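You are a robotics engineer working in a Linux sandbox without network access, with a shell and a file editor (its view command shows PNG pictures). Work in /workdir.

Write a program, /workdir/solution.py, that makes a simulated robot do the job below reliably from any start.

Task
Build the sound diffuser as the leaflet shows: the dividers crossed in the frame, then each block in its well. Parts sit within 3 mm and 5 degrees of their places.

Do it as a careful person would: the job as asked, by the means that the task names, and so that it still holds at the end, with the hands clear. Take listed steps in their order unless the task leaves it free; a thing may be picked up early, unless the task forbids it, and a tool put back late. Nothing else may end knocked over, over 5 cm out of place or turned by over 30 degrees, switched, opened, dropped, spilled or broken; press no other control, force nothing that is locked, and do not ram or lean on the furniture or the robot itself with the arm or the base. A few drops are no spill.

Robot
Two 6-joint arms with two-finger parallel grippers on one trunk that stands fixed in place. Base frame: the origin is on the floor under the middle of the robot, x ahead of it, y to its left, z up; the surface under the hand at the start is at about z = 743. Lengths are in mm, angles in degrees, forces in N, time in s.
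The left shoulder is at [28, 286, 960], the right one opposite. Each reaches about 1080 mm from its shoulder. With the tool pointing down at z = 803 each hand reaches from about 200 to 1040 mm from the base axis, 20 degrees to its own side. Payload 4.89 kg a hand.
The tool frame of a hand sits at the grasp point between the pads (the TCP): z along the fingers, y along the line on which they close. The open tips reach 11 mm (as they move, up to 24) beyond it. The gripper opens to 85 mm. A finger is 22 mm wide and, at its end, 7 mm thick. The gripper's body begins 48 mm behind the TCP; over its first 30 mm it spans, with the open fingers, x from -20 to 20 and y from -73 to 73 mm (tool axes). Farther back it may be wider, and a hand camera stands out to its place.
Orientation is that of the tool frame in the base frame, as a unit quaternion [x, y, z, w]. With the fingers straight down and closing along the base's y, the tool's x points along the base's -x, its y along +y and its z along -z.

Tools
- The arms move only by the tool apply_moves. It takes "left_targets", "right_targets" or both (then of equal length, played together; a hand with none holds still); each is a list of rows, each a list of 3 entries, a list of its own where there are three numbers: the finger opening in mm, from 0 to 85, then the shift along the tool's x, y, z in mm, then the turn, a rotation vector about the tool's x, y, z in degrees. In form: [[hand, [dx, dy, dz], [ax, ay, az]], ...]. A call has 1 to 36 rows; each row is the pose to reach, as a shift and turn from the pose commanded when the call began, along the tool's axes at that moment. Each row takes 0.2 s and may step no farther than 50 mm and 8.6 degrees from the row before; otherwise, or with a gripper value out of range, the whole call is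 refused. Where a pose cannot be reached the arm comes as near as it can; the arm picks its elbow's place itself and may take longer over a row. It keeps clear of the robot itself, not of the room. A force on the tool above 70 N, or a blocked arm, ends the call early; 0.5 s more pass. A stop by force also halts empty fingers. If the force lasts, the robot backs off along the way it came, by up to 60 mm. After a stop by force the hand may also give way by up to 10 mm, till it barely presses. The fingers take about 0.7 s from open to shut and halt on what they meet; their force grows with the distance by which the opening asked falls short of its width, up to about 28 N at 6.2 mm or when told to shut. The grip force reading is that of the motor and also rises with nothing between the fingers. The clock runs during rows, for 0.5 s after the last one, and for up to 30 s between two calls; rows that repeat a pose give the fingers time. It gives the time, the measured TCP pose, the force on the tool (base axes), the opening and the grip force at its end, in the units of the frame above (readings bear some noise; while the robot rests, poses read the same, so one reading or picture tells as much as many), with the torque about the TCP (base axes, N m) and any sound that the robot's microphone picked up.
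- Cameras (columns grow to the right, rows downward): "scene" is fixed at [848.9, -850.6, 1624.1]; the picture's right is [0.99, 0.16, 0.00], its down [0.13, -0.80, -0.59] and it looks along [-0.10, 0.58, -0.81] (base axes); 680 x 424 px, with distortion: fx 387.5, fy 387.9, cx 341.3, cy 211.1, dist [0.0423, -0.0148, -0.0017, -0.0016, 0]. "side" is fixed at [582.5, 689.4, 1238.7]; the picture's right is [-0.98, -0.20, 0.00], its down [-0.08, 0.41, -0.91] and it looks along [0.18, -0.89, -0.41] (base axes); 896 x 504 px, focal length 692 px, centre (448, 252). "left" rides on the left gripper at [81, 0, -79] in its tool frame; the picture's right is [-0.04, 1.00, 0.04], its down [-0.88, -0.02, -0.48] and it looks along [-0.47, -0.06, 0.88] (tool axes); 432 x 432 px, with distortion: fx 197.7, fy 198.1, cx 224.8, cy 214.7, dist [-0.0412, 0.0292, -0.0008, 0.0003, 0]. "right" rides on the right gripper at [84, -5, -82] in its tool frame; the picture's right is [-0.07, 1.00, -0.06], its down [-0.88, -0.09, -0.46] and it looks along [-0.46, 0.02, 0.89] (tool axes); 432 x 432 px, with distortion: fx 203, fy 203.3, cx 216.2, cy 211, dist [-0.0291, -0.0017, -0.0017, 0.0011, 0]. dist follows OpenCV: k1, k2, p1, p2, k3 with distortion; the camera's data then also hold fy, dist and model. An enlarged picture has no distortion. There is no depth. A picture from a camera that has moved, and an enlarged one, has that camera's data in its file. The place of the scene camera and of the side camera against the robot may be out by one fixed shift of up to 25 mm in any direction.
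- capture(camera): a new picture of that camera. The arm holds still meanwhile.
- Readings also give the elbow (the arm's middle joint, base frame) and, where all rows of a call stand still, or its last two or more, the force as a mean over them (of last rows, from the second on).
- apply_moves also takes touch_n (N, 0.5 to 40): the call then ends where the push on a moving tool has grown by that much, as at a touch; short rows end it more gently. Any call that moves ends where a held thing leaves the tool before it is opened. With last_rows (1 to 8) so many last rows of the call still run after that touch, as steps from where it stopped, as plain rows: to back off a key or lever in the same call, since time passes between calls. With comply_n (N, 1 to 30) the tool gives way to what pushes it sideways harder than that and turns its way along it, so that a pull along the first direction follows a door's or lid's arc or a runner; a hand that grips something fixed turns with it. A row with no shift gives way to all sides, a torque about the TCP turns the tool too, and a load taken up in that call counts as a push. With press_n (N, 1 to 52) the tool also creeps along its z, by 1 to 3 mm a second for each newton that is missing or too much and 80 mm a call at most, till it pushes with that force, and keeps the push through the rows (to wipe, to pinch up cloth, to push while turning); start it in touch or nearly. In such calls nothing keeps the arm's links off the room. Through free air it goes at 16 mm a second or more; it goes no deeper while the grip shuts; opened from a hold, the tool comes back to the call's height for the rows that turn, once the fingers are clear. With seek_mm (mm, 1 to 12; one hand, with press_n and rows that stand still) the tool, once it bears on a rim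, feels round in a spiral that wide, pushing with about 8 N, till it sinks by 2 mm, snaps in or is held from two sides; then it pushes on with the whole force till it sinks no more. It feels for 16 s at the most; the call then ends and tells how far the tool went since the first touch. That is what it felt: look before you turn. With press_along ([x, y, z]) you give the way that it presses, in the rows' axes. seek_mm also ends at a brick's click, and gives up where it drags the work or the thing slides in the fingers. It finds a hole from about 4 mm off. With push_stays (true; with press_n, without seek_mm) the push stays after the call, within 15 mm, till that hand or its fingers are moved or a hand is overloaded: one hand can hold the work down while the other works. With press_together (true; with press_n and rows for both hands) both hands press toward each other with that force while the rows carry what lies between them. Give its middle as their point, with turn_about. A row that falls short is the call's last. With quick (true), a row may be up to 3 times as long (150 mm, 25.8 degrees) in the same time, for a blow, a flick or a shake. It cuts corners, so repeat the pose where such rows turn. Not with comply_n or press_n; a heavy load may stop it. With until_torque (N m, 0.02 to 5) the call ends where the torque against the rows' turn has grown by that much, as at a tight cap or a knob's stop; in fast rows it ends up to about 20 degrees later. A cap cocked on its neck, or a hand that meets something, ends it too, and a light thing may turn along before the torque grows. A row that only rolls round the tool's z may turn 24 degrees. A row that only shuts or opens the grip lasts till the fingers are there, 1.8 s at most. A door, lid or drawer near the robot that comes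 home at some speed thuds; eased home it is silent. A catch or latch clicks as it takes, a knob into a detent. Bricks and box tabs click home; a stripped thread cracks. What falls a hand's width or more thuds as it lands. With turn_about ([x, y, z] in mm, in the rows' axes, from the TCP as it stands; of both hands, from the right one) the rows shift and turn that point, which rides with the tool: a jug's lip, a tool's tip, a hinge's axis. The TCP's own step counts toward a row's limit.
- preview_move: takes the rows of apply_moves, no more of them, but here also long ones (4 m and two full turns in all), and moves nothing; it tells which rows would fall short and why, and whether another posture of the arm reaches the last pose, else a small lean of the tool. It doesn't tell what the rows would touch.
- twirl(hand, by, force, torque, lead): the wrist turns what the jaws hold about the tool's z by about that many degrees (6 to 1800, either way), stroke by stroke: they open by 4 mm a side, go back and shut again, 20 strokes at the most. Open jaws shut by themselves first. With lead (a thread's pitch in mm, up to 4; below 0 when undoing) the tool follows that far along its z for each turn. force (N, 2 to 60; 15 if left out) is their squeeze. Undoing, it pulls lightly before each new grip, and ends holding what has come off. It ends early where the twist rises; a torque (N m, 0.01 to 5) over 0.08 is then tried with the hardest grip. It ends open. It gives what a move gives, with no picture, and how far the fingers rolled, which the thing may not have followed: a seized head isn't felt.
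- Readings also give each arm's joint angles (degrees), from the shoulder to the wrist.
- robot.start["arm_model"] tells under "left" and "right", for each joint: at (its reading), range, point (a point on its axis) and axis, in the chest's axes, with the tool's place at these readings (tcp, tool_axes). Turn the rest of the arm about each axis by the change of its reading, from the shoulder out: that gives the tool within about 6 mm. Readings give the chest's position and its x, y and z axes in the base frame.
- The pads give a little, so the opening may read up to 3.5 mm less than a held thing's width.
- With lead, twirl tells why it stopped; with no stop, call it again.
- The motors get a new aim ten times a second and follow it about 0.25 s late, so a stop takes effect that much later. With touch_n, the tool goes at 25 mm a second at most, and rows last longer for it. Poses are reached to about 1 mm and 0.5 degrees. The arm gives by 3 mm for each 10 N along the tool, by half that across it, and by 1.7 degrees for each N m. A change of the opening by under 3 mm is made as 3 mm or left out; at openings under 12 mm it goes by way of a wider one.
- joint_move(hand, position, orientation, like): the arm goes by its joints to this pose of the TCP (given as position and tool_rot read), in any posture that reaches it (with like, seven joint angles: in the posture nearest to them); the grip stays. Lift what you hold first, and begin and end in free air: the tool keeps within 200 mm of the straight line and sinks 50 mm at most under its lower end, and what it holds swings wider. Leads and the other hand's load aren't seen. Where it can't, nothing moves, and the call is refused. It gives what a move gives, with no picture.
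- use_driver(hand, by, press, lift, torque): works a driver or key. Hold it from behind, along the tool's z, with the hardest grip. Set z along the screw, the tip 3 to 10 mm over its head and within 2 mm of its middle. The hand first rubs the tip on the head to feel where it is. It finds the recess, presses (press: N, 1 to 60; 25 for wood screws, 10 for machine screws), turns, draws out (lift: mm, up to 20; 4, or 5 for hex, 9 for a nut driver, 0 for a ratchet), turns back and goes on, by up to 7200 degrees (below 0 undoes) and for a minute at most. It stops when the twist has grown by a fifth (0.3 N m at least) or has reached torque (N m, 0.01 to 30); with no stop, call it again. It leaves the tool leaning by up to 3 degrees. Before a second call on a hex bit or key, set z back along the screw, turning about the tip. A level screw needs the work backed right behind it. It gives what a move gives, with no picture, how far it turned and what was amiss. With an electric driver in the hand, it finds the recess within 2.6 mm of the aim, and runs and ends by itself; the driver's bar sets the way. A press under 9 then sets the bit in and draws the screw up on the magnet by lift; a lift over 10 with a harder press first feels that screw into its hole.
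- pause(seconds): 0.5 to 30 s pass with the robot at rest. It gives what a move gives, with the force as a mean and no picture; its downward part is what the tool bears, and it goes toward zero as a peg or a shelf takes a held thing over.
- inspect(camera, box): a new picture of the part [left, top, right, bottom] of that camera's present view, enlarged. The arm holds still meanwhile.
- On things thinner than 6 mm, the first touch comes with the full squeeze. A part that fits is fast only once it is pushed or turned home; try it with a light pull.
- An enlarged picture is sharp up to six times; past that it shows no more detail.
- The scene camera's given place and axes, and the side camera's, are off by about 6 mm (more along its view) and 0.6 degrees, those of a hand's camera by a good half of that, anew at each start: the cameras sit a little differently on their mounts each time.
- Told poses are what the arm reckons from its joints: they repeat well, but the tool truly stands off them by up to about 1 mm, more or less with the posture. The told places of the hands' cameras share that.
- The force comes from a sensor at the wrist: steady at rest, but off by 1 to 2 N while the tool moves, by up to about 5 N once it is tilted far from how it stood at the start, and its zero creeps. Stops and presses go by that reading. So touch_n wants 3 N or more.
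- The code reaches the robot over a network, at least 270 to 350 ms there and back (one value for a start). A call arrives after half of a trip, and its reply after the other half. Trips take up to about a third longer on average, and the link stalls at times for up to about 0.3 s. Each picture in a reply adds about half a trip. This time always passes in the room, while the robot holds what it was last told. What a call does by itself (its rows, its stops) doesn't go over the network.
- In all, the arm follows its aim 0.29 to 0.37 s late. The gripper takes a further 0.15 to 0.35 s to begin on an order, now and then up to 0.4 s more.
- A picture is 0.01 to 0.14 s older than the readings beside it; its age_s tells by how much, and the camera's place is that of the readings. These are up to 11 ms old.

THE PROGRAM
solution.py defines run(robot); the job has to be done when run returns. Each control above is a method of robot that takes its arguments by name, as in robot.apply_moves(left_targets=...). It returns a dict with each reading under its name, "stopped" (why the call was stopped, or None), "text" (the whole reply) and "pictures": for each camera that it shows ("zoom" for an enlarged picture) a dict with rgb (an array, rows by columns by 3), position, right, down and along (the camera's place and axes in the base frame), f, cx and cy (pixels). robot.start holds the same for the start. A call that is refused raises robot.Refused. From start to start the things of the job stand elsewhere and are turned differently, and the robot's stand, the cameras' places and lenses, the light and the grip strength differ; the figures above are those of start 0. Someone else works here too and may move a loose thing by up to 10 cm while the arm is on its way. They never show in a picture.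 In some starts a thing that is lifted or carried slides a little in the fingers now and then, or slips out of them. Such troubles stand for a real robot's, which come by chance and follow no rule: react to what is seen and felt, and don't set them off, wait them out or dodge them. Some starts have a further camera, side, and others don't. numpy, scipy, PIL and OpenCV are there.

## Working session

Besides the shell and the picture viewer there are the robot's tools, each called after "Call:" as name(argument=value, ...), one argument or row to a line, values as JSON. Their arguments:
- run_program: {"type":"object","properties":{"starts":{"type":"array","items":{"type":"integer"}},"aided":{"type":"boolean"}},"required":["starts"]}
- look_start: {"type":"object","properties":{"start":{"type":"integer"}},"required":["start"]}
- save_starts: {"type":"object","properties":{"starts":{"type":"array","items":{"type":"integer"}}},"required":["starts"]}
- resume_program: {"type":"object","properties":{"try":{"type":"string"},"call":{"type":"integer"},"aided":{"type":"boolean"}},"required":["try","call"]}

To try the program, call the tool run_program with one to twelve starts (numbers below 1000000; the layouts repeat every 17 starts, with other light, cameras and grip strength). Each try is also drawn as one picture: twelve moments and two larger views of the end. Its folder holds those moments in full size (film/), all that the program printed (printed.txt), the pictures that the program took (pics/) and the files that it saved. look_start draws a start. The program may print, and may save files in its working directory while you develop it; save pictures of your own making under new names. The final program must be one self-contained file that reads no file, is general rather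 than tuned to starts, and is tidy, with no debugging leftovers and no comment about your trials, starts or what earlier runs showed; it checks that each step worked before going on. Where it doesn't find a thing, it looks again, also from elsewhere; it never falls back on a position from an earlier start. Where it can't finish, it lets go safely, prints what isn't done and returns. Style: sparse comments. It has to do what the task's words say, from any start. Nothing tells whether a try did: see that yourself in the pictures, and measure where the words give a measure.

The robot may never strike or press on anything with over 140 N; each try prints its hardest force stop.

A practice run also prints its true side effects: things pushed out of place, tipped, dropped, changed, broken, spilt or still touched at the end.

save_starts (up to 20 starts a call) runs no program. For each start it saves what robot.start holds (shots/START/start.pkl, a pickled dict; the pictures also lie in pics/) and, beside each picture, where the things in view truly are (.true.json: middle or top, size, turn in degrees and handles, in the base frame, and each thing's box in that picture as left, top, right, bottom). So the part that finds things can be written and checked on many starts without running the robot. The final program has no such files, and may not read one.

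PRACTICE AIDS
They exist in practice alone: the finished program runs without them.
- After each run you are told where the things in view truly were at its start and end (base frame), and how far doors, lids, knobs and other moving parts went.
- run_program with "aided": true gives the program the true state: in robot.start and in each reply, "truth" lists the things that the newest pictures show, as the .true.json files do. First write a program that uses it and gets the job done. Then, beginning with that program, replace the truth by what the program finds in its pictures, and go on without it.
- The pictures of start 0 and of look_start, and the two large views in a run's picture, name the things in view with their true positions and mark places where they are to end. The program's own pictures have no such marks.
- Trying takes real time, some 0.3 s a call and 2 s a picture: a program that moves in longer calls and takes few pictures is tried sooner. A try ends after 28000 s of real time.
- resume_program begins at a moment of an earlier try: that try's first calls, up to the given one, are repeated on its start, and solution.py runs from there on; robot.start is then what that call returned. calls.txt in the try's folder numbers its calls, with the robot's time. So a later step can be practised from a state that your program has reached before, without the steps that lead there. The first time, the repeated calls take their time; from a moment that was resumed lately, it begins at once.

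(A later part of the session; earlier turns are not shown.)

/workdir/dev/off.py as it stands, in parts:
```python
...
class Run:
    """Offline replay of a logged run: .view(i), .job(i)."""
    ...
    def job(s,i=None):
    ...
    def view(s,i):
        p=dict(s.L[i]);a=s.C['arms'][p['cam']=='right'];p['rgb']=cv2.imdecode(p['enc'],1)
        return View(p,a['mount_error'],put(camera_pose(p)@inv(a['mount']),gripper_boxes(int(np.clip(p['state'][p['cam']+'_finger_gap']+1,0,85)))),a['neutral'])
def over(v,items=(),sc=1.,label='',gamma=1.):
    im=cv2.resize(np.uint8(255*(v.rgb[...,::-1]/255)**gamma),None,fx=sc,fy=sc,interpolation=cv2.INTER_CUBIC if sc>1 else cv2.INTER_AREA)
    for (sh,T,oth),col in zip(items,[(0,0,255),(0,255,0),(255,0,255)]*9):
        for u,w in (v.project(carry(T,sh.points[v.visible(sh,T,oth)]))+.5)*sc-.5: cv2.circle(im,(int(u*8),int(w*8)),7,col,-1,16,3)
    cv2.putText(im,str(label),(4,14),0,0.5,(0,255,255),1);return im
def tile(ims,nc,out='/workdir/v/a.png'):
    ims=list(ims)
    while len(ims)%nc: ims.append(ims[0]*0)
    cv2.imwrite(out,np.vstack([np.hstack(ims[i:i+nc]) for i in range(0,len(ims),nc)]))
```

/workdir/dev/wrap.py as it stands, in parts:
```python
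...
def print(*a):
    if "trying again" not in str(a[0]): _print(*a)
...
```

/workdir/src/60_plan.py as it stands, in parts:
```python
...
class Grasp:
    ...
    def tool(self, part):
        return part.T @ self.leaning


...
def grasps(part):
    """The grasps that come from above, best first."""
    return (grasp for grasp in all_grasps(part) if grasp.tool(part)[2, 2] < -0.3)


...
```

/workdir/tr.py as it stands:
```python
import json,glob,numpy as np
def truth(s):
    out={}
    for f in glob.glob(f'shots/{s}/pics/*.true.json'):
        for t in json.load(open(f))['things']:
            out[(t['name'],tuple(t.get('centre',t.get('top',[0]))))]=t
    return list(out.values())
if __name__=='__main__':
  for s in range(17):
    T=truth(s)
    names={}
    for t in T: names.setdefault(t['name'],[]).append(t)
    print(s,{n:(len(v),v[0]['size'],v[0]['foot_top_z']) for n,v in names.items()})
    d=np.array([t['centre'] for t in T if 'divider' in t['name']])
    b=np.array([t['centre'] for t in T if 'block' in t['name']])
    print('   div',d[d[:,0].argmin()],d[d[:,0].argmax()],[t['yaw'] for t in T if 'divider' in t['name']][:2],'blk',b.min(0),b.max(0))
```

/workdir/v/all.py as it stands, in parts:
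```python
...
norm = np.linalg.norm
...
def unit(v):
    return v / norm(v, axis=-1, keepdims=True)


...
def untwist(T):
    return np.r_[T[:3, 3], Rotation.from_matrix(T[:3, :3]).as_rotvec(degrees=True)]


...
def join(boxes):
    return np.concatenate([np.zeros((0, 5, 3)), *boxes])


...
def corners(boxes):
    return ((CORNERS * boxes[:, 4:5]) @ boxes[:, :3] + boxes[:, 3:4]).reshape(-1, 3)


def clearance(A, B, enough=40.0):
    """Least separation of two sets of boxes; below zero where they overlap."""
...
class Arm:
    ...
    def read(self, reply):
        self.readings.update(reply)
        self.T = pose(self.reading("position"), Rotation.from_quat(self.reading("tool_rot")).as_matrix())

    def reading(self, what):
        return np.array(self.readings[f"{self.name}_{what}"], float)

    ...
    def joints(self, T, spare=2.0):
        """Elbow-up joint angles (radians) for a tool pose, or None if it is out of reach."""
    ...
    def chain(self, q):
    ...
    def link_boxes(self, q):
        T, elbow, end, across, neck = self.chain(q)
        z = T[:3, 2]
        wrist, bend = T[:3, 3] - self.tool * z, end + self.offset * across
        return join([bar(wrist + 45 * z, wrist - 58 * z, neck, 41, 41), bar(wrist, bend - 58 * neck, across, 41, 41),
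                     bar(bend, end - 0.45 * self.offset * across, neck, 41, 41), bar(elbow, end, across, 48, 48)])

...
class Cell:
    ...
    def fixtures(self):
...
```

```bash
cd /workdir && awk '$1>335 && $1<442' runs/014_start2/notes.txt | grep -v frame | cut -c1-150; tail -4 runs/014_start2/notes.txt | cut -c1-150
```

```text
 335.2 c179 p73  shut 5.2 26.9 [-5.4  0.8  2.1] [0.24 0.18 0.06] [-0.25 -1.59 -0.86  0.39 -0.   -0.11]
 338.1 c180 p73  lifted None 5.2 [ 0.2 -0.3 -0.2] [ 0.08  0.03 -0.01]
 338.1 c181 p74  hold1 0.96 [-0.07  0.16 -0.25  0.08  0.2   0.02] gap 5.2
 342.2 c183 p75  hold1 1.00 [-1.48 -0.05  1.38  0.05 -1.43 -0.03] gap 5.2
 346.1 c185 p76  taker sees 0.98 [ 2.68 -1.13  0.37  0.04 -0.36  0.08]
 353.2 c188 p76  taken None 5.2 [0.1 0.7 0.9] [ 0.32  0.45 -0.11 -0.13  0.08  0.08]
 360.2 c192 p77  hold1 0.87 [-0.18 -0.15  0.05 -0.07  0.13 -0.08] gap 5.2
 364.0 c196 p80  hold2 0.79 [-0.34  0.02  0.42 -0.01 -0.39  0.02] gap 5.2
 364.0 c196 p80   off [-0.89 -0.42 45.98  0.09 -0.49  0.01] [-0.7  0.3  1.1]
 367.2 c200 p83  hold2 0.78 [-0.   -0.01  0.03 -0.   -0.01  0.  ] gap 5.2
 367.2 c200 p83   off [-0.24 -0.03 38.34 -0.17 -0.04 -0.  ] [-0.1  0.6  0.7]
 374.8 c204 p85  hold2 0.86 [-0.13 -0.01  0.12  0.05 -0.17  0.03] gap 5.2
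 374.8 c204 p85   off [ 0.41 -0.12  0.13 -0.22 -0.04 -0.05] [-0.1  0.4  3.8]
 379.5 c208 p87  hold2 0.88 [-0.02 -0.01 -0.05  0.02  0.11  0.02] gap 5.2
 379.5 c208 p87   off [ 0.45 -0.03  0.14 -0.19 -0.02 -0.06] [-0.4  0.1  2.6]
 384.2 c212 p89  hold2 0.87 [-0.12  0.01  0.17  0.02  0.02 -0.01] gap 5.2
 384.2 c212 p89   off [-0.14 -0.37  0.1  -0.23 -0.01 -0.05] [-0.8  0.4  3.2]
 388.7 c216 p91  placed lower 0.86 [-0.29 -0.28  0.06  0.08 -0.06  0.01]
 392.9 c219 p93  placed lower 0.78 [ 0.17  0.    0.07 -0.16 -0.02  0.04]
 392.9 c219 p93  placed lower 0.90 [ 0.18 -0.62  0.13 -0.28 -0.01 -0.  ]
 392.9 c219 p93  placed lower 0.84 [-0.49 -0.63  0.05 -0.27 -0.03  0.05]
 405.4 c225 p96 pick upper left [802.2  157.61 760.53] share 0.92 moved [-0.92  0.45  0.93  0.   -0.    0.07] lean 0 cost 0.0
 410.6 c227 p96  down None [ 0.14 -0.3  -0.19 -0.07  0.09 -0.06] [-0.3  0.4  0.4] [  7.9  51.7   0.   68.3 120.1  90.1 -96.8]
 413.9 c229 p96  shut 5.2 26.4 [0.  0.4 0.4] [-0.07 -0.03  0.  ] [ 0.23 -0.33 -0.19 -0.07  0.09 -0.06]
 415.8 c230 p96  lifted None 5.2 [ 0.1  0.4 -0.9] [-0.05  0.    0.  ]
 415.8 c231 p97  hold1 0.98 [-0.42  0.18 -0.02  0.02 -0.02 -0.02] gap 5.2
 420.5 c235 p100  hold2 0.90 [-0.06  0.07  0.91 -0.05 -0.12 -0.09] gap 5.2
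 420.5 c235 p100   off [-0.42 -0.36 43.63 -0.19  0.15  0.14] [ 0.   0.4 -0.3]
 423.7 c239 p103  hold2 0.91 [ 0.02  0.03 -0.45 -0.08 -0.14 -0.03] gap 5.2
 423.7 c239 p103   off [-0.26 -0.42 39.08 -0.26  0.29  0.17] [ 0.   0.1 -0.3]
 430.0 c241 p103   !! {'stopped': "stopped in row 13 (left hand): the force on the tool changed by as much as was asked; the commanded pose now lies o
 430.0 c243 p105  hold2 0.97 [ 0.29 -0.07 -0.13 -0.02 -3.45  0.03] gap 5.2
 430.0 c243 p105   off [ 0.07 -0.17 15.43 -0.04  3.81  0.16] [ 0.1  0.4 -0.8]
 430.0 c243 p105  BLOCKED 1 22.39
 432.9 c244 p105   !! {'left hand out of reach, approached as far as the arm can': 'row 3 (row 3: joint 3 at its end (1 is at the shoulder); short by 
 435.2 c245 p105 TROUBLE a upper part does not go into its place
 437.8 c248 p106  hold1 1.00 [ 0.03  0.04 -0.45  0.    0.91  0.  ] gap 5.2
 437.8 c248 p106 TROUBLE the left arm has no free way
 441.3 c251 p107  hold1 1.00 [ 0.02  0.   -0.08 -0.    0.15  0.01] gap 5.2
 441.3 c251 p107 TROUBLE the left arm has no free way
left_finger_gap: 18.8
left_gripper_force: 0.1
left_joint angles: [26.8, 65.6, 0.0, 27.9, 91.3, 89.3, 12.3]
left_elbow: [402.1, 239.1, 1135.0]
```

```bash
cd /workdir && awk '$1>880 && $1<945' runs/014_start0/notes.txt | grep -v frame | cut -c1-170; grep -v -E "no free way|hold1" runs/014_start0/notes.txt | tail -5 | cut -c1-150; echo; awk '$1>165 && $1<460' runs/014_start1/notes.txt | grep -v frame | cut -c1-170; cat dev/t10.py
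```

```text
 885.1 c508 p227  locate 0.19c 0.39 0.35c
 885.1 c508 p227  locate 0.42x 0.29cx 0.65cx 0.34c
 885.1 c508 p227  locate 0.80 0.80 0.80 0.80 0.80 0.72 0.63x 0.51x
 885.1 c508 p227 search medium 0 170 5 0.8 [ 850.2  -195.95  808.24   -7.06  -90.14   -6.9 ]
 893.2 c509 p227 TROUBLE the left arm has no free way
 896.1 c511 p227 TROUBLE the left arm has no free way
 899.2 c513 p227 TROUBLE the left arm has no free way
 902.5 c515 p227 TROUBLE the left arm has no free way
 913.0 c522 p230 pick medium right [ 850.2  -195.95  808.24] share 0.80 moved [-0.59  0.11 -0.15  0.    0.   -0.  ] lean 0.0 cost 47.0
 918.6 c524 p230   !! {'the right forearm leant on something, up to 49 N': '', 'hardest press of base, trunk or arm so far': '49 N'}
 918.6 c524 p230  down None [-6.68  1.69 -5.21  0.07 -0.73  0.01] [-0.3 -2.7  1.1] [ 11.7  50.3   0.   93.9 189.4 105.   14.3]
 921.2 c525 p230   !! {'the right forearm leant on something, up to 53 N': '', 'hardest press of base, trunk or arm so far': '53 N'}
 922.6 c526 p230   !! {'the right forearm leant on something, up to 50 N': '', 'hardest press of base, trunk or arm so far': '53 N'}
 922.6 c526 p230  shut 45.2 28.1 [ 0.1 -2.8  1.1] [0.37 0.15 0.32] [-6.89  1.74 -5.   -0.35 -0.82 -0.06]
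 924.5 c527 p230   !! {'the right forearm leant on something, up to 50 N': '', 'hardest press of base, trunk or arm so far': '53 N'}
 924.5 c527 p230  lifted None 45.2 [ 0.  -2.8  0.5] [0.39 0.18 0.29]
 924.5 c528 p231  hold1 0.80 [-1.77  0.19 -4.44  0.02  1.94  0.03] gap 45.2
 930.9 c529 p231   !! {'hardest press of base, trunk or arm so far': '53 N'}
 930.9 c530 p232  hold1 1.00 [ 7.72  0.13  8.88  0.04 -4.39 -0.01] gap 45.2
 933.4 c531 p232   !! {'hardest press of base, trunk or arm so far': '53 N'}
 935.5 c532 p232   !! {'stopped': "stopped in row 7 (right hand): the force on the tool changed by as much as was asked; the commanded pose now lies on the row's line, as
 935.5 c532 p232  set down True [-1.5  1.4 -0.4] 5.9
 937.5 c533 p232   !! {'hardest press of base, trunk or arm so far': '53 N'}
 939.1 c534 p232   !! {'hardest press of base, trunk or arm so far': '53 N', 'right hand out of reach, approached as far as the arm can': 'row 3 (row 3: joint 3 at its en
 939.1 c534 p232 TROUBLE the right arm has no free way
 942.2 c535 p232   !! {'hardest press of base, trunk or arm so far': '53 N'}
 943.6 c536 p232   !! {'hardest press of base, trunk or arm so far': '53 N'}
 943.6 c536 p232 TROUBLE the right arm has no free way
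left_finger_gap: 84.7
left_gripper_force: 0.1
left_joint angles: [-44.6, -25.9, 0.0, 126.8, 94.3, 54.6, -102.0]
left_elbow: [-67.0, 285.0, 
1173.6 c636 p232   !! {'hardest press of base, trunk or arm so far': '53 N'}

 165.8 c89 p39 pick lower left [899.19 313.17 755.35] share 0.93 moved [ 0.57 -0.22 -0.13 -0.    0.    0.04] lean -21 cost 125.0
 171.0 c91 p39  down None [ 0.39  0.23  0.35 -0.11 -0.04 -0.19] [-0.5  0.3 -0.7] [ -4.4  52.8   0.   76.3 149.9  87.5 -96.4]
 174.4 c93 p39  shut 6.5 26.9 [0.6 0.1 2.1] [-0.02  0.26 -0.12] [ 0.57  0.13 -1.08  0.38 -0.07 -0.12]
 176.3 c94 p39 DROP lower [896.83 313.2  774.87 -16.11 -15.47  85.48] height 24.27
 181.2 c97 p39  lifted the held thing left the tool 0.0 [-0.1  0.7 -1.2] [-0.12 -0.06 -0.05]
 181.2 c97 p39 TROUBLE a lower part slipped from the fingers
 202.6 c110 p44  locate 0.12c 0.11c
 202.6 c110 p44  locate 0.77 0.74cx 0.77 0.32 0.58cx 0.44c 0.68 0.62c 0.69 0.39 0.28cx 0.45c
 202.6 c110 p44  locate 0.58c 0.60 0.48 0.48 0.46 0.60 0.59c 0.42
 202.6 c110 p44 search lower 0 170 5 0.77 [899.64 317.89 755.29  -0.     0.    87.31]
 220.0 c115 p47 pick lower left [899.64 317.89 755.29] share 0.92 moved [ 0.49 -0.15 -0.   -0.    0.    0.03] lean -21 cost 125.0
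 225.2 c117 p47  down None [-0.38 -0.14 -0.47 -0.03  0.14  0.16] [-0.6  0.7 -0.7] [ -4.7  52.6   0.   76.4 149.9  87.6 -97. ]
 228.4 c119 p47  shut 6.5 26.8 [0.1 1.1 2.9] [-0.16  0.27 -0.06] [-0.29 -0.15 -1.01  0.47  0.14  0.08]
 231.1 c120 p47   !! {'stopped': 'stopped in row 10 (left hand): the held thing left the tool; the commanded pose is now the measured one', 'stopped in row 10 (left hand)
 231.1 c120 p47  lifted stopped in row 10 (left hand): the held thing left the tool; the commanded pose is now the measured one 0.0 [-0.6 -0.1 -1.5] [-0.05 -0.12 -0.02]
 231.1 c120 p47 TROUBLE a lower part slipped from the fingers
 252.6 c133 p52 audit lower [920.9  306.93 755.12] 5 0.34
 252.6 c133 p52  locate 0.13c 0.11c
 252.6 c133 p52  locate 0.43 0.38c 0.34 0.38cx 0.54 0.47 0.45 0.50c 0.37 0.42cx 0.45 0.52
 252.6 c133 p52  locate 0.62 0.66 0.79 0.65 0.59 0.65 0.64 0.62
 252.6 c133 p52 search lower 0 170 5 0.79 [884.73 323.56 751.71  94.68 -99.58 -46.78]
 279.5 c143 p57  locate 0.16c 0.12c
 279.5 c143 p57  locate 0.48x 0.36c 0.39x 0.33c 0.49 0.58cx 0.64x 0.43c 0.60x 0.37c 0.41 0.53cx
 279.5 c143 p57  locate 0.65 0.65 0.68 0.65 0.65 0.58 0.31 0.51c
 279.5 c143 p57 search lower 0 170 5 0.68 [923.53 306.87 749.68  63.13  61.06  70.07]
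 307.1 c153 p62  locate 0.09c 0.11c
 307.1 c153 p62  locate 0.46cx 0.34c 0.38x 0.41cx 0.44 0.37c 0.60cx 0.35c 0.51x 0.48cx 0.36 0.36c
 307.1 c153 p62  locate 0.59 0.57 0.58 0.60 0.54 0.57 0.61 0.55
 307.1 c153 p62 search lower 0 139.16 5 0.61 [922.76 306.54 751.47 -45.57  44.93 -84.25]
 333.6 c163 p67  locate 0.10c 0.11c
 333.6 c163 p67  locate 0.40c 0.32c 0.45x 0.35c 0.51 0.43cx 0.60x 0.40c 0.62x 0.49c 0.41 0.18cx
 333.6 c163 p67  locate 0.64 0.64 0.64 0.65 0.60 0.64 0.60 0.65
 333.6 c163 p67 search lower 1 170 5 0.65 [923.04 306.74 751.82 -54.22  57.73 -79.48]
 361.4 c173 p72  locate 0.13c 0.37c
 361.4 c173 p72  locate 0.43x 0.33c 0.43 0.36c 0.50 0.50c 0.56x 0.40c 0.60 0.43c 0.36 0.44c
 361.4 c173 p72  locate 0.58 0.58 0.71 0.59 0.65 0.58 0.71 0.59
 361.4 c173 p72 search lower 1 139.16 5 0.71 [921.64 306.71 749.01 -44.23  46.32 -83.97]
 380.6 c178 p75 pick lower left [884.32 323.36 751.5 ] share 0.69 moved [-0.12 -0.89 -2.35  0.32 -0.05 -0.08] lean 36 cost 216.0
 385.4 c180 p75  down None [ 0.17  0.4  -0.55  0.21 -0.02  0.16] [-1.5  1.7  0.8] [-6.4 72.9  0.  24.7 79.  72.5 80.7]
 388.8 c182 p75  shut 5.2 25.6 [-1.3  1.4  7. ] [-0.06 -0.1   0.05] [ 0.94  1.05 -4.17  0.21 -0.02  0.16]
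 391.7 c183 p75  lifted None 5.2 [-1.1  1.9  0. ] [-0.23 -0.19  0.13]
 391.7 c184 p76  hold1 0.66 [-2.44  0.4  11.29 -0.05  1.17  0.12] gap 5.2
 391.7 c185 p77  hold1 0.70 [-4.64  0.46 11.87 -0.07  6.26  0.07] gap 5.2
 391.7 c186 p78  hold1 0.71 [ 0.56  0.1   0.48 -0.02 -0.86 -0.01] gap 5.2
 403.6 c189 p79  hold1 0.66 [ 0.14  0.01  0.12  0.   -0.23 -0.02] gap 5.2
 408.3 c191 p80  taker sees 0.62 [ 0.58 -0.34 -0.04 -0.18  0.03 -0.  ]
 415.3 c194 p80  taken None 0.0 [ 0.6  0.4 -0.4] [ 0.26  0.89 -0.07 -0.1  -0.18  0.11]
 419.1 c196 p80 TROUBLE the other hand did not get hold of the divider
 421.7 c199 p81  hold1 0.79 [ 2.38 -0.09 21.84  0.   -4.37 -0.1 ] gap 4.7
 439.6 c203 p82  hold1 0.85 [-0.14 -0.06 -0.09  0.03  0.09 -0.04] gap 4.7
 445.4 c205 p83  taker sees 0.48 [-0.35 -0.12 -0.02 -0.03  0.02 -0.23]
 452.2 c208 p83  taken None 0.0 [-0.6  3.1  0.3] [ 0.23 -0.32  0.    0.05 -0.15  0.33]
 456.2 c210 p83 TROUBLE the other hand did not get hold of the divider
 458.8 c213 p84  hold1 0.90 [-0.43 -0.08 -0.26  0.04  0.42  0.01] gap 4.7
exec(open('/workdir/dev/off.py').read())
ims=[]
for a in sys.argv[1:]:
    d,*idx=a.split(':');r=Run(d)
    for i in idx: ims.append(over(r.view(int(i)),[],0.9,d[9:]+' '+i))
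tile(ims,4)
```

```bash
cd /workdir && cat > dev/t14.py <<'E'
exec(open('/workdir/dev/off.py').read())
ims=[]
for a in sys.argv[1:]:
    d,*idx=a.split(':');r=Run(d)
    for i in map(int,idx):
        c=r.job(min(i+1,len(r.L)-1));c0=r.job(i);it=[]
        for p in c.parts:
            if p.T is not None and p.seat is None:
                T=p.T if p.holder is None else c0.arms[c.arms.index(p.holder)].T@p.holder.hold
                it.append((p.shape,T,join([])))
        ims.append(over(r.view(i),it,0.9,d[9:]+' %d'%i))
tile(ims,4)
E
python3 dev/t14.py 014_start1:50:70:75:78:80:81:83:84; grep -h "out of reach" runs/014_start2/notes.txt | cut -c1-400 | head -3
```

```text
 432.9 c244 p105   !! {'left hand out of reach, approached as far as the arm can': 'row 3 (row 3: joint 3 at its end (1 is at the shoulder); short by 3.0 mm and 1.0 degrees)'}
1036.5 c655 p240   !! {'left hand out of reach, approached as far as the arm can': 'row 2 (row 2: joint 3 at its end (1 is at the shoulder); short by 24.0 mm and 0.0 degrees)'}
```

View /workdir/v/a.png

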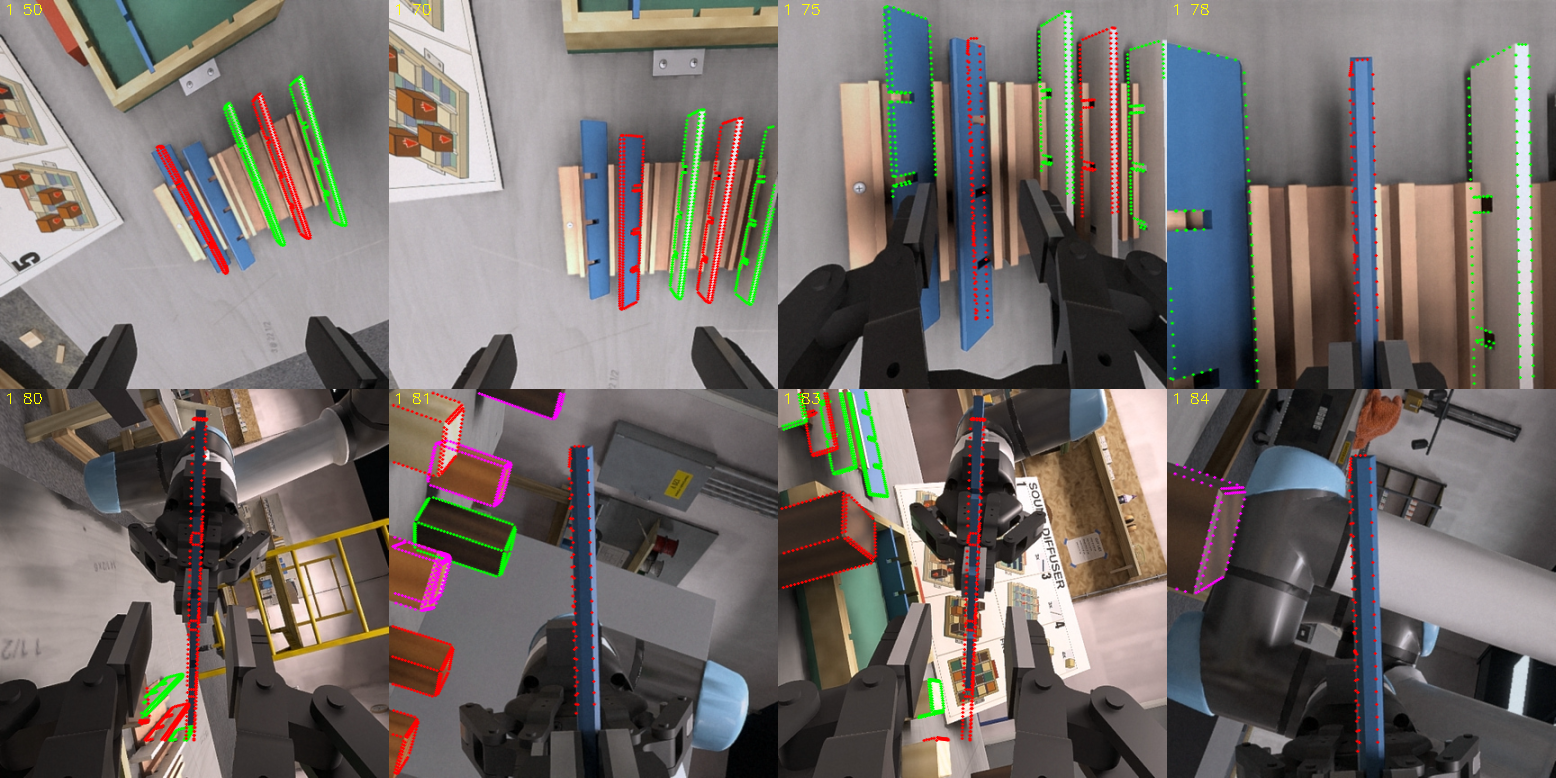

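```bash
cd /workdir && sed -n 78,156p src/40_find.py
```

```text
         "tall": ((0.03, 0.55), (-0.12, 0.45), (-3, 0))}


def coloured(kind, tints):
    """Which of the tints a part of that kind can have."""
    return np.all([(low < tint) & (tint < high) for tint, (low, high) in zip(tints, TINTS[kind])], 0)


def has_colour(part, T, views, others):
    """Whether what the views show in the part's place could be the part."""
    points = carry(T, np.array(list(product(span(0.8, 0.4), span(0.5, 0.5), span(0.8, 0.4)))) * part.half)
    tints = [np.zeros((3, 0))]
    for view in views:
        seen = points[view.within(view.project(points))]
        u, v = np.int32(view.project(seen[~hidden(view.eye, seen, join([view.fingers, others]))]).round()).T
        tints.append(view.tints[:, v, u])
    tints = np.hstack(tints)
    return tints.shape[1] > 15 and coloured(part.kind, np.median(tints, 1))


def settle(part, T, views, others, reach=6.0):
    """Fits a resting part near the pose T. Gives the pose and its rating."""
    up = int(abs(T[2, :3]).argmax())
    slim, level = part.kind in DIVIDERS, abs(T[2, up]) > 0.9999
    shifts = [span(reach, 1.5) if k != up else (0,) for k in range(3)]
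    turns = [(0,) if k != up else span(reach / 4, 0.75) if slim else span(reach * 3, 3) for k in range(3)]
    if slim and T[2, 2] > 0.9999:
        others = join([others, put(T, slab((-80, 80), (-12, 12), (-30, 2)))])
        shifts[0] = span(reach * 2, 1.5)
    freedom = [1.5 if k == up else 5 for k in range(3)] + [5 if k == up else 0.02 if level else 1 for k in range(3)]
    stayed = match_edges(part.shape, T, views, others, freedom)
    if stayed[1] > 0.82 and not slim:
        return stayed
    poses = variants(T, shifts, turns)
    moved = match_edges(part.shape, poses[edge_scores(part.shape, poses, views, others, 0.7).argmax()], views, others, freedom)
    return max(stayed, moved, key=lambda fit: fit[1])


def fit_held(part, tool, hold, views, others):
    """Fits a part that may have slid between the pads. Gives its pose and the share of its edges found."""
    held = abs(hold[1, :3]) > 0.6
    freedom = np.r_[np.where(held, 0.3, 0.3 if len(views) == 1 else 3), np.where(held, 3, 0.15)]

    def fit(T):
        return fit_edges(part.shape, T, views, others, freedom, (1.5, 0.8, 0.5, 0.3))

    first, share = fit(tool @ hold)
    best = first
    stages = ((1.5, span(4.5, 1.5), 1.5, 0.9 if len(views) == 1 else 1), (9, span(12, 1.5), 15, 0.75),
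              (9, np.arange(9, 33, 1.5), 6, 0.65), (4.5, span(6, 1.5), 45, 0.55))
    for x, zs, pitch, enough in stages:
        if share < enough:
            pads = tool @ PADS
            poses = variants(pads, (span(x, 1.5), (0,), zs), ((0,), span(pitch, 1.5), (0,))) @ inv(pads) @ first
            for k in np.argsort(-edge_scores(part.shape, poses, views, others, 0.5))[:4]:
                T, more = fit(poses[k])
                if more > share + 0.02:
                    best, share = T, more
    return best, share


def fit_seated(part, place, views, others):
    """Fits a part that may stand proud of its place. Gives the pose and its rating."""
    pitches = span(4.5, 0.5) if part.kind in DIVIDERS else (0,)
    poses = variants(place, ((0,), (0,), np.sign(place[2, 2]) * np.arange(0, 16.0)), ((0,), pitches, (0,)))
    home, raised = (match_edges(part.shape, T, views, others, (0.5, 0.5, 2, 0.3, 1, 0.3), (1.2, 0.7, 0.5))
                    for T in (place, poses[edge_scores(part.shape, poses, views, others, 0.4).argmax()]))
    return raised if raised[1] > home[1] + 0.03 else home


def seek(part, ground, rest, views, others, area, most):
    """Poses within the area (xs, ys) of the ground where the views show the outline of the part's top.

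    rest is the part's pose at the ground's origin."""
    up = int(abs(rest[2, :3]).argmax())
    length, width = 2 * (abs(rest[:2, :3]) @ part.half)
    step = 1.25 if width < 10 else 2.0
    xs, ys = (np.arange(low, high, step) for low, high in area)
    grid = plane_grid(ground @ pose(Z * (rest[2, 3] + part.half[up])), xs, ys)
```

```bash
cd /workdir && cat > dev/t15.py <<'E'
exec(open('/workdir/dev/off.py').read())
r=Run('014_start0');c=r.job(230);a=c.arms[1]
print(r.C['start']['arm_model']['right'])
print(a.base,a.offset,a.upper,a.fore,a.neck,a.tool)
q=np.radians([11.7,50.3,93.9,189.4-50.3-93.9,15,14.3])
print(np.degrees(a.joints(a.T)),a.reading('joint angles'))
q0=a.joints(a.T);j0=a.reading('joint angles')
q=np.radians([np.degrees(q0[0])-j0[0]+11.7,np.degrees(q0[1])-j0[1]+50.3,np.degrees(q0[2])-j0[3]+93.9,0,0,0])
p=[p for p in c.parts if p.kind=='medium' and p.T is not None and abs(p.T[2,2])<.5][0]
for g in grasps(p):
    if g.cost==47 and a.joints(g.tool(p)) is not None and g.tool(p)[:3,2]@a.T[:3,2]>.99 and g.tool(p)[:3,0]@a.T[:3,0]>.99:
        q=a.joints(g.tool(p));print(np.degrees(q));T,el,end,ac,ne=a.chain(q);print(T[:3,3],el,end,ac,ne)
        B=a.link_boxes(q)
        for o in c.parts:
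            if o is not p:
                d=[clearance(B[i:i+1],o.boxes) for i in range(len(B))]
                if min(d)<40: print(o.kind,o.T[:3,3],o.half,np.array(d))
        print([clearance(B[i:i+1],c.fixtures()) for i in range(len(B))])
E
python3 dev/t15.py
```

```text
{'at': [-5.73, 4.65, 0.0, 103.89, 108.58, 90.02, -5.77], 'range': [[-170.0, 170.0], [-95.0, 112.0], [0.0, 0.0], [2.0, 164.0], [-66.0, 273.0], [-170.0, 170.0], [-175.0, 175.0]], 'point': [[60.0, -420.0, 0.0], [73.8, -282.7, 0.0], [73.8, -282.7, 0.0], [95.0, -416.5, 423.6], [464.8, -453.6, 299.0], [477.5, -327.2, 299.0], [577.0, -337.2, 199.0]], 'axis': [[0.0, 0.0, 1.0], [0.0998, 0.995, 0.0], [0.0, 0.0, 0.0], [0.0998, 0.995, 0.0], [-0.0998, -0.995, 0.0], [-0.995, 0.0998, -0.0006], [0.0006, -0.0003, -1.0]], 'slides': [False, False, False, False, False, False, False], 'tcp': [577.1, -337.3, 57.0], 'tool_axes': [[-1.0, -0.0008, -0.0006], [-0.0008, 1.0, -0.0003], [0.0006, -0.0003, -1.0]]}
[  60.  -420.   960.1] 134.0025 424.9983412902284 391.98674713365926 99.96478000000002 242.06279
[ 12.94  43.01 101.47 -44.23 -15.59 -15.71] [ 12.9  43.    0.  101.5 188.7 105.6  15.7]
[ 11.51  50.55  94.2  -44.48 -14.65 -14.34]
[ 819.43 -191.14  812.95] [ 381.59 -354.54 1230.14] [ 603.27 -309.42  910.03] [-0.2   0.98  0.  ] [0.7  0.14 0.7 ]
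tall [ 569.67 -310.04  796.51] [22.65 22.65 53.17] [40.   40.    5.31 32.64]
[40.0, 40.0, 40.0, 40.0]
```

```bash
cd /workdir && ls runs/014_start0/pics | wc -l; ls runs/014_start0/pics | tail -8; ls runs/014_start0/film; cat >> dev/t15.py <<'E'
for o in c.parts:
    if o.seat is None: print(o.kind,untwist(o.T))
E
python3 dev/t15.py | tail -8
```

```text
474
571_zoom.json
571_zoom.png
573_zoom.json
573_zoom.png
579_zoom.json
579_zoom.png
581_zoom.json
581_zoom.png
00_0s.png
01_39s.png
02_77s.png
03_141s.png
04_208s.png
05_292s.png
06_366s.png
07_503s.png
08_690s.png
09_861s.png
10_1011s.png
11_1174s.png
[40.0, 40.0, 40.0, 40.0]
tall [ 927.29 -424.13  796.37   -0.      0.     35.22]
medium [ 850.2  -195.95  808.24   -7.06  -90.14   -6.9 ]
tall [ 569.67 -310.04  796.51   -0.      0.     25.31]
tall [ 844.45 -555.96  795.39    0.      0.     16.84]
medium [ 638.97 -619.19  783.47   -0.      0.     63.73]
tall [ 666.07 -467.01  796.58   -0.      0.     64.61]
medium [ 826.85 -641.39  783.53   -0.      0.     -4.07]
```

```bash
cd /workdir && grep -n -B6 -A3 "far off" runs/014_start2/notes.txt runs/014_start0/notes.txt | cut -c1-260; grep -l "leant" runs/*/notes.txt; grep -c "out of reach" runs/01[34]*/notes.txt | grep -v ":0"
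```

```text
runs/014_start2/notes.txt-406-1020.4 c647 p239 TROUBLE the left arm has no free way
runs/014_start2/notes.txt-407-1024.8 c650 p240  hold1 1.00 [-0.03 -0.    0.06 -0.   -0.11 -0.  ] gap 5.2
runs/014_start2/notes.txt-408-1024.8 c650 p240 TROUBLE the left arm has no free way
runs/014_start2/notes.txt-409-1033.2 c653 p240   !! {'stopped': "stopped in row 9 (left hand): the force on the tool changed by as much as was asked; the commanded pose now lies on the row's line, as far along as the tool got", 'stopped in row 9 (left hand)': 
runs/014_start2/notes.txt-410-1033.2 c653 p240  set down True [ 1.1 -0.5  0.7] 53.11
runs/014_start2/notes.txt-411-1036.5 c655 p240   !! {'left hand out of reach, approached as far as the arm can': 'row 2 (row 2: joint 3 at its end (1 is at the shoulder); short by 24.0 mm and 0.0 degrees)'}
runs/014_start2/notes.txt:412:1038.5 c656 p240 far off [ 3.36  1.36 49.14  0.08 -1.32 -0.16] t: 1038.5
runs/014_start2/notes.txt-413-left_position: [773.3, -94.3, 864.8]
runs/014_start2/notes.txt-414-left_tool_rot: [0.126, 0.992, 0.001, -0.021]
runs/014_start2/notes.txt-415-left_wrist_force: [0.6, 0.0, -0.6]
--
runs/014_start0/notes.txt-477-1161.9 c631 p232   !! {'hardest press of base, trunk or arm so far': '53 N'}
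runs/014_start0/notes.txt-478-1163.3 c632 p232   !! {'hardest press of base, trunk or arm so far': '53 N'}
runs/014_start0/notes.txt-479-1163.3 c632 p232 TROUBLE the right arm has no free way
runs/014_start0/notes.txt-480-1166.0 c633 p232   !! {'hardest press of base, trunk or arm so far': '53 N'}
runs/014_start0/notes.txt-481-1167.3 c634 p232   !! {'hardest press of base, trunk or arm so far': '53 N'}
runs/014_start0/notes.txt-482-1169.7 c635 p232   !! {'hardest press of base, trunk or arm so far': '53 N'}
runs/014_start0/notes.txt:483:1169.7 c635 p232 far off [ 1.17 -1.51 18.34  0.1  -0.49  0.06] t: 1169.7
runs/014_start0/notes.txt-484-left_position: [448.9, 418.3, 1060.5]
runs/014_start0/notes.txt-485-left_tool_rot: [0.441, 0.843, -0.141, 0.275]
runs/014_start0/notes.txt-486-left_wrist_force: [1.7, -0.3, 0.0]
runs/013_start115/notes.txt
runs/014_start0/notes.txt
runs/014_start0/notes.txt:1
runs/014_start2/notes.txt:2
runs/014_start6/notes.txt:3
```

```bash
cd /workdir && for s in 4 10 11 6 12 14; do echo == $s; grep -E "DROP|search|audit|clearing|pressed|taken|set down|Error|no free|no room|not close|not sit" runs/014_start$s/notes.txt | cut -c1-130 | grep -v "None$" | head -24; done
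```

```text
== 4
 145.9 c68 p24 DROP lower [845.96 189.52 855.94  -0.29   0.16  82.77] height 94.3
 175.5 c86 p29 search lower 0 170 5 0.84 [ 800.58  190.67  761.46   88.38 -108.26  -55.7 ]
 222.2 c104 p35  taken None 4.8 [0.8 0.5 1. ] [ 0.43  0.16  0.32 -0.17 -0.14  0.28]
 380.0 c208 p86 DROP upper [808.82  77.17 891.43  -0.11   0.33 140.85] height 129.97
 408.6 c226 p91 search upper 0 170 5 0.85 [ 836.82  134.79  748.82   -8.28 -123.3   123.3 ]
 446.1 c244 p97  taken None 4.8 [ 1.5  2.2 -2.1] [-0.13 -0.27 -0.07  0.26  0.22  0.05]
 592.2 c339 p144 DROP short [816.3  -92.25 833.28   0.12  -0.25  -7.05] height 62.65
 621.9 c357 p149 search short 0 170 5 0.7 [816.37 -91.18 778.65   1.47  -0.84 -97.73]
 644.0 c367 p154 search short 0 63.3 5 0.77 [815.9  -91.54 778.47  -0.06  -0.5   -7.43]
 790.6 c463 p202 DROP medium [860.22 -97.34 864.02   0.03  -0.12  -7.11] height 81.81
 819.9 c481 p207 search medium 0 170 5 0.76 [860.45 -98.1  789.74  -0.55   0.75  -7.12]
== 10
 316.4 c184 p86 DROP upper [807.19 140.35 886.12   0.14   0.04  47.08] height 131.13
 346.8 c202 p91 search upper 0 170 5 0.82 [797.82 146.27 777.55  38.35 -98.21 -88.61]
 394.9 c220 p97  taken None 5.6 [0.1 3.2 1.5] [0.33 0.67 0.02 0.36 0.2  0.25]
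 547.2 c317 p146 search short 0 170 5 0.79 [ 866.78 -449.28  765.68   -0.89   -0.18    6.93]
 579.2 c329 p150 DROP short [ 747.24   64.33 1023.61   -0.07    0.2    89.51] height 258.1
 610.8 c347 p155 search short 0 170 5 0.55 [779.02  50.71 807.28 104.27 -44.91  94.58]
 632.9 c357 p160 search short 0 66.17 5 0.78 [777.88  52.12 805.67   0.12  -0.24 -47.84]
 916.4 c541 p253 DROP medium [743.85  36.82 864.52  -0.29  -0.17 179.58] height 85.9
 948.4 c558 p258 search medium 0 170 5 0.75 [743.72  36.34 788.52   0.05   0.09  -0.32]
 971.6 c568 p263 search medium 0 79.26 5 0.87 [744.34  35.79 786.99   0.08   0.04  -0.38]
1001.5 c584 p269 DROP tall [842.35 -18.53 899.34  -0.39   0.24   1.48] height 107.51
1029.1 c601 p274 search tall 0 170 5 0.72 [842.32 -18.24 831.42   0.04  -0.15  90.49]
1053.0 c611 p279 search tall 0 92.34 5 0.79 [842.58 -18.36 830.96  -0.05  -0.06  90.62]
1119.3 c654 p300 DROP tall [742.14 -65.96 849.97   0.15   0.08  -0.36] height 58.29
1146.4 c670 p305 search tall 0 170 5 0.68 [ 743.99  -65.89  799.96    0.39   -0.66 -179.39]
1170.2 c680 p310 search tall 0 92.34 5 0.75 [ 743.55  -65.61  800.41    0.25    0.08 -179.63]
== 11
 617.5 c382 p189 DROP medium [ 853.63 -129.07  870.56    0.31   -0.18   75.87] height 83.73
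 647.6 c400 p194 search medium 0 170 5 0.73 [ 852.82 -128.96  795.64    0.28    0.15 -104.15]
 668.2 c410 p199 search medium 0 75.7 5 0.84 [ 852.94 -128.79  795.05   -0.4     0.2   165.83]
 691.7 c422 p203 DROP medium [ 688.53 -614.97  894.07   -0.      0.15   39.46] height 107.33
 720.0 c439 p208 search medium 0 170 5 0.78 [ 690.59 -607.87  786.7    -0.43   -0.2    39.78]
 834.6 c508 p242 DROP tall [ 898.91 -140.46  904.28    0.1     0.22  -14.16] height 105.6
 862.5 c525 p247 search tall 0 170 5 0.73 [ 898.87 -140.77  806.55    0.07   -0.17  -14.2 ]
 885.9 c535 p252 search tall 0 87.6 5 0.78 [ 898.74 -140.07  806.75    0.66   -0.44  -14.66]
== 6
 251.9 c121 p54 TROUBLE there is no room to grasp a lower part
 556.6 c319 p151 search short 0 170 5 0.7 [609.94  27.26 769.08  64.01  76.92  76.92]
 580.5 c329 p156 search short 0 66.56 5 0.81 [610.02  27.6  769.06  64.16  76.71  76.71]
 873.6 c509 p246 DROP medium [769.7   20.74 917.97  -0.06   0.22  92.99] height 131.35
1045.7 c588 p281 search medium 6 170 5 0.25 [795.97   8.25 878.89 110.3  138.79   7.64]
1100.5 c610 p291 search medium 8 170 5 0.2 [917.62 -15.49 807.51   0.    -0.03  12.72]
1204.9 c654 p311 search medium 12 170 5 0.16 [ 788.53 -256.25  810.98 -153.86  -89.22    6.79]
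1340.4 c710 p336 search medium 17 170 5 0.29 [703.53 316.82 769.36  89.59  10.06  10.06]
1365.2 c721 p341 search medium 18 170 5 0.3 [1067.74 -258.55  800.59   -0.62    5.07   54.16]
1386.1 c731 p346 search medium 19 170 5 0.18 [ 794.52 -299.93  805.96   87.88   51.09   44.42]
1595.8 c848 p402 DROP tall [851.88 -29.46 951.54  -0.03  -0.12  11.79] height 151.7
1649.0 c875 p412 search tall 1 170 5 0.14 [793.27  62.86 819.58   0.07   0.12  12.7 ]
1672.6 c885 p417 search tall 2 170 5 0.07 [765.2  -50.11 808.48   0.05   0.05  12.78]
1701.8 c896 p422 search tall 3 170 5 0.19 [765.3  -49.84 808.11   0.01  -0.34  12.71]
1726.4 c906 p427 search tall 4 170 5 0.8 [803.73 -48.07 835.96 -50.81  35.21  99.79]
1784.4 c939 p444 TROUBLE there is no room to grasp a tall part
1813.9 c956 p449  set down True [ 3.  -1.9  4.1] 5.89
== 12
 250.2 c144 p64 DROP lower [892.17  36.45 856.51   0.1   -0.11 -90.66] height 93.71
 278.4 c162 p69 search lower 0 170 5 0.87 [891.62  36.44 786.79   4.99  -9.89  87.88]
 568.5 c351 p165 search short 0 170 5 0.81 [671.81 175.48 771.41  -0.     0.    72.71]
 679.4 c420 p197 DROP short [ 961.73 -159.    923.54    0.2     0.15   72.63] height 151.02
 706.7 c437 p202 audit medium [ 872.95 -287.58  783.66] 4 0.26
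 706.7 c437 p202 search short 0 170 5 0.77 [ 894.36 -268.08  767.6    78.18   52.44   52.16]
 728.8 c447 p207 search medium 0 170 5 0.83 [ 860.34 -320.04  783.87   -0.     -0.     73.56]
 759.5 c462 p212  set down False [ 0.2 -1.2  1.7] 6.22
 881.1 c539 p249 DROP medium [812.5   12.67 838.13   0.02  -0.04  -8.15] height 53.6
 913.4 c556 p254 search medium 0 170 5 0.79 [812.24  13.37 792.59  -0.05  -0.63  -8.47]
 948.8 c573 p261 DROP medium [773.08  67.14 839.17   0.26   0.06 171.88] height 54.58
 981.0 c590 p266 search medium 0 170 5 0.8 [772.72  67.31 792.77  -0.12  -0.21  -8.4 ]
1138.0 c689 p314 DROP tall [ 772.61 -101.56  936.79   -0.16   -0.08   72.02] height 140.14
1166.1 c706 p319 search tall 0 170 5 0.8 [ 662.51 -125.65  767.47   56.63   86.08   86.08]
1174.6 c707 p319 TROUBLE the left arm has no free way
1179.5 c709 p319 TROUBLE the left arm has no free way
1212.2 c726 p324  set down False [ 0.8 -2.6  0.3] 6.01
1253.6 c751 p332 search tall 0 170 5 0.83 [1013.03 -262.77  795.78   -0.     -0.     74.37]
== 14
 352.1 c208 p99 DROP upper [814.95 116.52 841.11   0.29  -0.19  28.  ] height 92.45
 383.3 c226 p104 search upper 0 170 5 0.88 [807.45 119.3  773.38 -88.86 -24.02  23.39]
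 431.0 c244 p110  taken None 4.8 [-2.4 -1.3 -1.7] [ 0.23 -0.12  0.11 -0.19  0.07  0.04]
 535.4 c308 p142 DROP short [816.39  82.05 878.24  -0.16  -0.21  10.54] height 120.11
 566.2 c326 p147 search short 0 170 5 0.81 [826.5   85.25 796.19  -0.74  -0.16  99.93]
 811.8 c483 p226 DROP medium [786.98  46.04 825.    -0.3   -0.08   4.21] height 54.65
 845.7 c500 p231 search medium 0 170 5 0.78 [787.54  47.73 778.39  -0.05  -0.39   4.28]
1016.5 c603 p282 DROP tall [834.93  50.   837.55  -0.03   0.27   4.34] height 55.01
1050.5 c620 p287 search tall 0 170 5 0.78 [834.53  49.13 790.72   0.12  -0.47   4.03]
```

```bash
cd /workdir && grep -n -B8 -A5 "leant" runs/013_start115/notes.txt | cut -c1-220 | head -40; grep -h "!!" runs/013*/notes.txt | sed -E 's/^.*!! //; s/[0-9]+(\.[0-9]+)?/N/g' | cut -c1-130 | sort | uniq -c
```

```text
211- 498.7 c319 p158   off [ 0.15 -0.78 38.9  -0.1  -0.14  0.2 ] [-0.6 -0.5 -0.1]
212- 506.5 c322 p159  frame left 0.99 [ 1.05 -0.89 -0.01 -0.01  0.01 -0.01]
213- 506.5 c323 p160  hold2 0.83 [ 0.04  0.04 -0.06 -0.01  0.07  0.01] gap 44.3
214- 506.5 c323 p160   off [ 0.22  0.3   0.34 -0.09 -0.02  0.18] [-1.1 -1.   3.6]
215- 511.7 c326 p161  frame right 0.88 [0.65 0.71 0.33 0.   0.   0.06]
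216- 511.7 c327 p162  frame left 1.00 [ 1.09 -0.84  0.01 -0.01  0.01 -0.  ]
217- 511.7 c327 p162  placed short 0.72 [ 0.11 -0.15  0.11 -0.13  0.12  0.09]
218- 519.5 c332 p165 pick short right [1064.82 -114.25  758.67] share 0.79 moved [-0.9  -0.33 -0.94 -0.   -0.   -0.99] lean 0.0 cost 50.3
219: 524.6 c334 p165   !! {'the right forearm leant on something, up to 37 N': '', 'hardest press of base, trunk or arm so far': '37 N'}
220- 524.6 c334 p165  down None [-8.6   0.94 -7.76 -0.14 -0.67 -0.29] [ 1.1 -1.5 -0.3] [ 11.6  84.1   0.   21.7 149.8  98.2   8.3]
221: 526.8 c335 p165   !! {'the right forearm leant on something, up to 42 N': '', 'hardest press of base, trunk or arm so far': '42 N'}
222: 528.0 c336 p165   !! {'the right forearm leant on something, up to 6 N': '', 'hardest press of base, trunk or arm so far': '42 N'}
223- 528.0 c336 p165  shut 44.3 31.6 [ 1.5 -3.3 12.5] [ 0.31 -0.02  0.12] [-7.76 -0.36 -7.03 -0.37 -0.92  0.05]
224- 530.0 c337 p165   !! {'hardest press of base, trunk or arm so far': '42 N'}
225- 530.0 c337 p165  lifted None 44.3 [ 1.4 -2.  -1.4] [0.22 0.04 0.16]
226- 530.0 c338 p166  hold1 0.85 [ 8.82  0.36  6.17  0.03  0.66 -0.03] gap 44.3
227- 535.9 c339 p166   !! {'hardest press of base, trunk or arm so far': '42 N'}
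    132 {'hardest press of base, trunk or arm so far': 'N N'}
     21 {'stopped': "stopped in row N (left hand): the force on the tool changed by as much as was asked; the commanded pose now lies on t
     29 {'stopped': "stopped in row N (right hand): the force on the tool changed by as much as was asked; the commanded pose now lies on 
      1 {'stopped': 'stopped in row N (left hand): the held thing left the tool; the commanded pose is now the measured one', 'heard': 'th
      4 {'stopped': 'stopped in row N (left hand): the held thing left the tool; the commanded pose is now the measured one', 'stopped in 
      1 {'stopped': 'stopped in row N (right hand): the held thing left the tool; the commanded pose is now the measured one', 'heard': 't
      1 {'stopped': 'stopped in row N (right hand): the held thing left the tool; the commanded pose is now the measured one', 'stopped in
      3 {'the right forearm leant on something, up to N N': '', 'hardest press of base, trunk or arm so far': 'N N'}
```

```bash
cd /workdir && cat > dev/t15.py <<'E'
exec(open('/workdir/dev/off.py').read())
for d,i,j,pp in (('013_start115',165,[11.6,84.1,0,21.7,149.8,98.2,8.3],[1064,-114]),('014_start0',230,[11.7,50.3,0,93.9,189.4,105,14.3],[850,-195])):
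    r=Run(d);c=r.job(i);a=c.arms[1]
    q=np.radians([j[0],j[1],j[3],j[1]+j[3]-j[4],90-j[5],-j[6]])
    T,el,end,ac,ne=a.chain(q);print(d,'table',c.table,'frame',untwist(c.frame));print(' tcp',T[:3,3],'z',T[:3,2],'elbow',el,'end',end,'across',ac,'neck',ne,'bend',end+a.offset*ac)
    B=a.link_boxes(q);f=unit(end-el)
    for o in c.parts:
        dd=[clearance(B[i:i+1],o.boxes) for i in range(len(B))]
        if min(dd)<40:
            print(o.kind,o.seat is not None,o.T[:3,3],o.half,np.array(dd))
            P=corners(o.boxes);P=P[P[:,2]>o.T[2,3]]-end
            print(np.c_[P@ac,P@f,P@np.cross(f,ac),P@ne,P@np.cross(ne,ac),norm(P-np.outer(P@ac,ac),axis=1)])
    print([clearance(B[i:i+1],c.fixtures()) for i in range(len(B))])
E
python3 dev/t15.py; grep -n "leant" runs/013_start115/notes.txt | wc -l; ls runs/013_start115/film
```

```text
013_start115 table 731.7900751115823 frame [847.15 166.27 771.65   0.     0.    -6.86]
 tcp [1057.02 -113.75  794.29] z [ 0.7  -0.   -0.71] elbow [ 474.07 -335.   1003.88] end [ 843.55 -259.16  897.15] across [-0.2   0.98  0.  ] neck [0.7  0.14 0.69] bend [ 816.6  -127.86  897.15]
medium False [781.54 -81.55 772.11] [22.34 22.34 39.33] [40.   15.92 40.   40.  ]
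[[156.55 -10.56 -92.06 -84.88 -37.18  92.66]
 [196.65 -29.53 -97.43 -99.06 -23.49 101.81]
 [176.26  28.02 -81.14 -56.03 -65.04  85.85]
 [216.36   9.05 -86.51 -70.21 -51.34  86.98]]
tall False [ 771.38 -365.27  783.31] [22.34 22.34 52.45] [40.   40.   40.   32.59]
[[-116.49  -87.53  -88.57 -120.58   31.1   124.52]
 [ -73.12  -97.88  -91.5  -128.32   38.57  133.99]
 [-105.73  -45.8   -76.76  -89.38    0.97   89.39]
 [ -62.36  -56.15  -79.69  -97.12    8.45   97.49]]
tall False [ 875.78 -259.07  784.13] [22.34 22.34 52.45] [40.   40.    7.64 23.51]
[[-26.59  23.51 -56.3  -36.84 -48.64  61.01]
 [ 17.9   27.45 -55.19 -33.89 -51.49  61.64]
 [-30.69  66.32 -44.19  -4.83 -79.55  79.69]
 [ 13.8   70.26 -43.07  -1.88 -82.39  82.42]]
[40.0, 40.0, 40.0, 40.0]
014_start0 table 743.9864758033476 frame [ 864.34 -175.69  784.4     0.      0.    -14.81]
 tcp [ 821.7  -189.39  819.83] z [ 0.72 -0.11 -0.68] elbow [ 380.2  -353.69 1231.58] end [ 604.73 -307.19  913.65] across [-0.2   0.98  0.  ] neck [0.69 0.14 0.71] bend [ 577.56 -175.97  913.65]
tall False [ 569.67 -310.04  796.51] [22.65 22.65 53.17] [40.   40.    9.72 35.89]
[[-23.02  21.7  -79.27 -81.75  -8.46  82.18]
 [ 21.01  15.46 -87.92 -89.26  -0.9   89.27]
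 [-12.36  47.46 -43.56 -50.72 -39.7   64.41]
 [ 31.67  41.22 -52.2  -58.24 -32.14  66.52]]
[40.0, 40.0, 40.0, 40.0]
3
00_0s.png
01_37s.png
02_64s.png
03_103s.png
04_165s.png
05_233s.png
06_294s.png
07_405s.png
08_564s.png
09_736s.png
10_820s.png
11_938s.png
```

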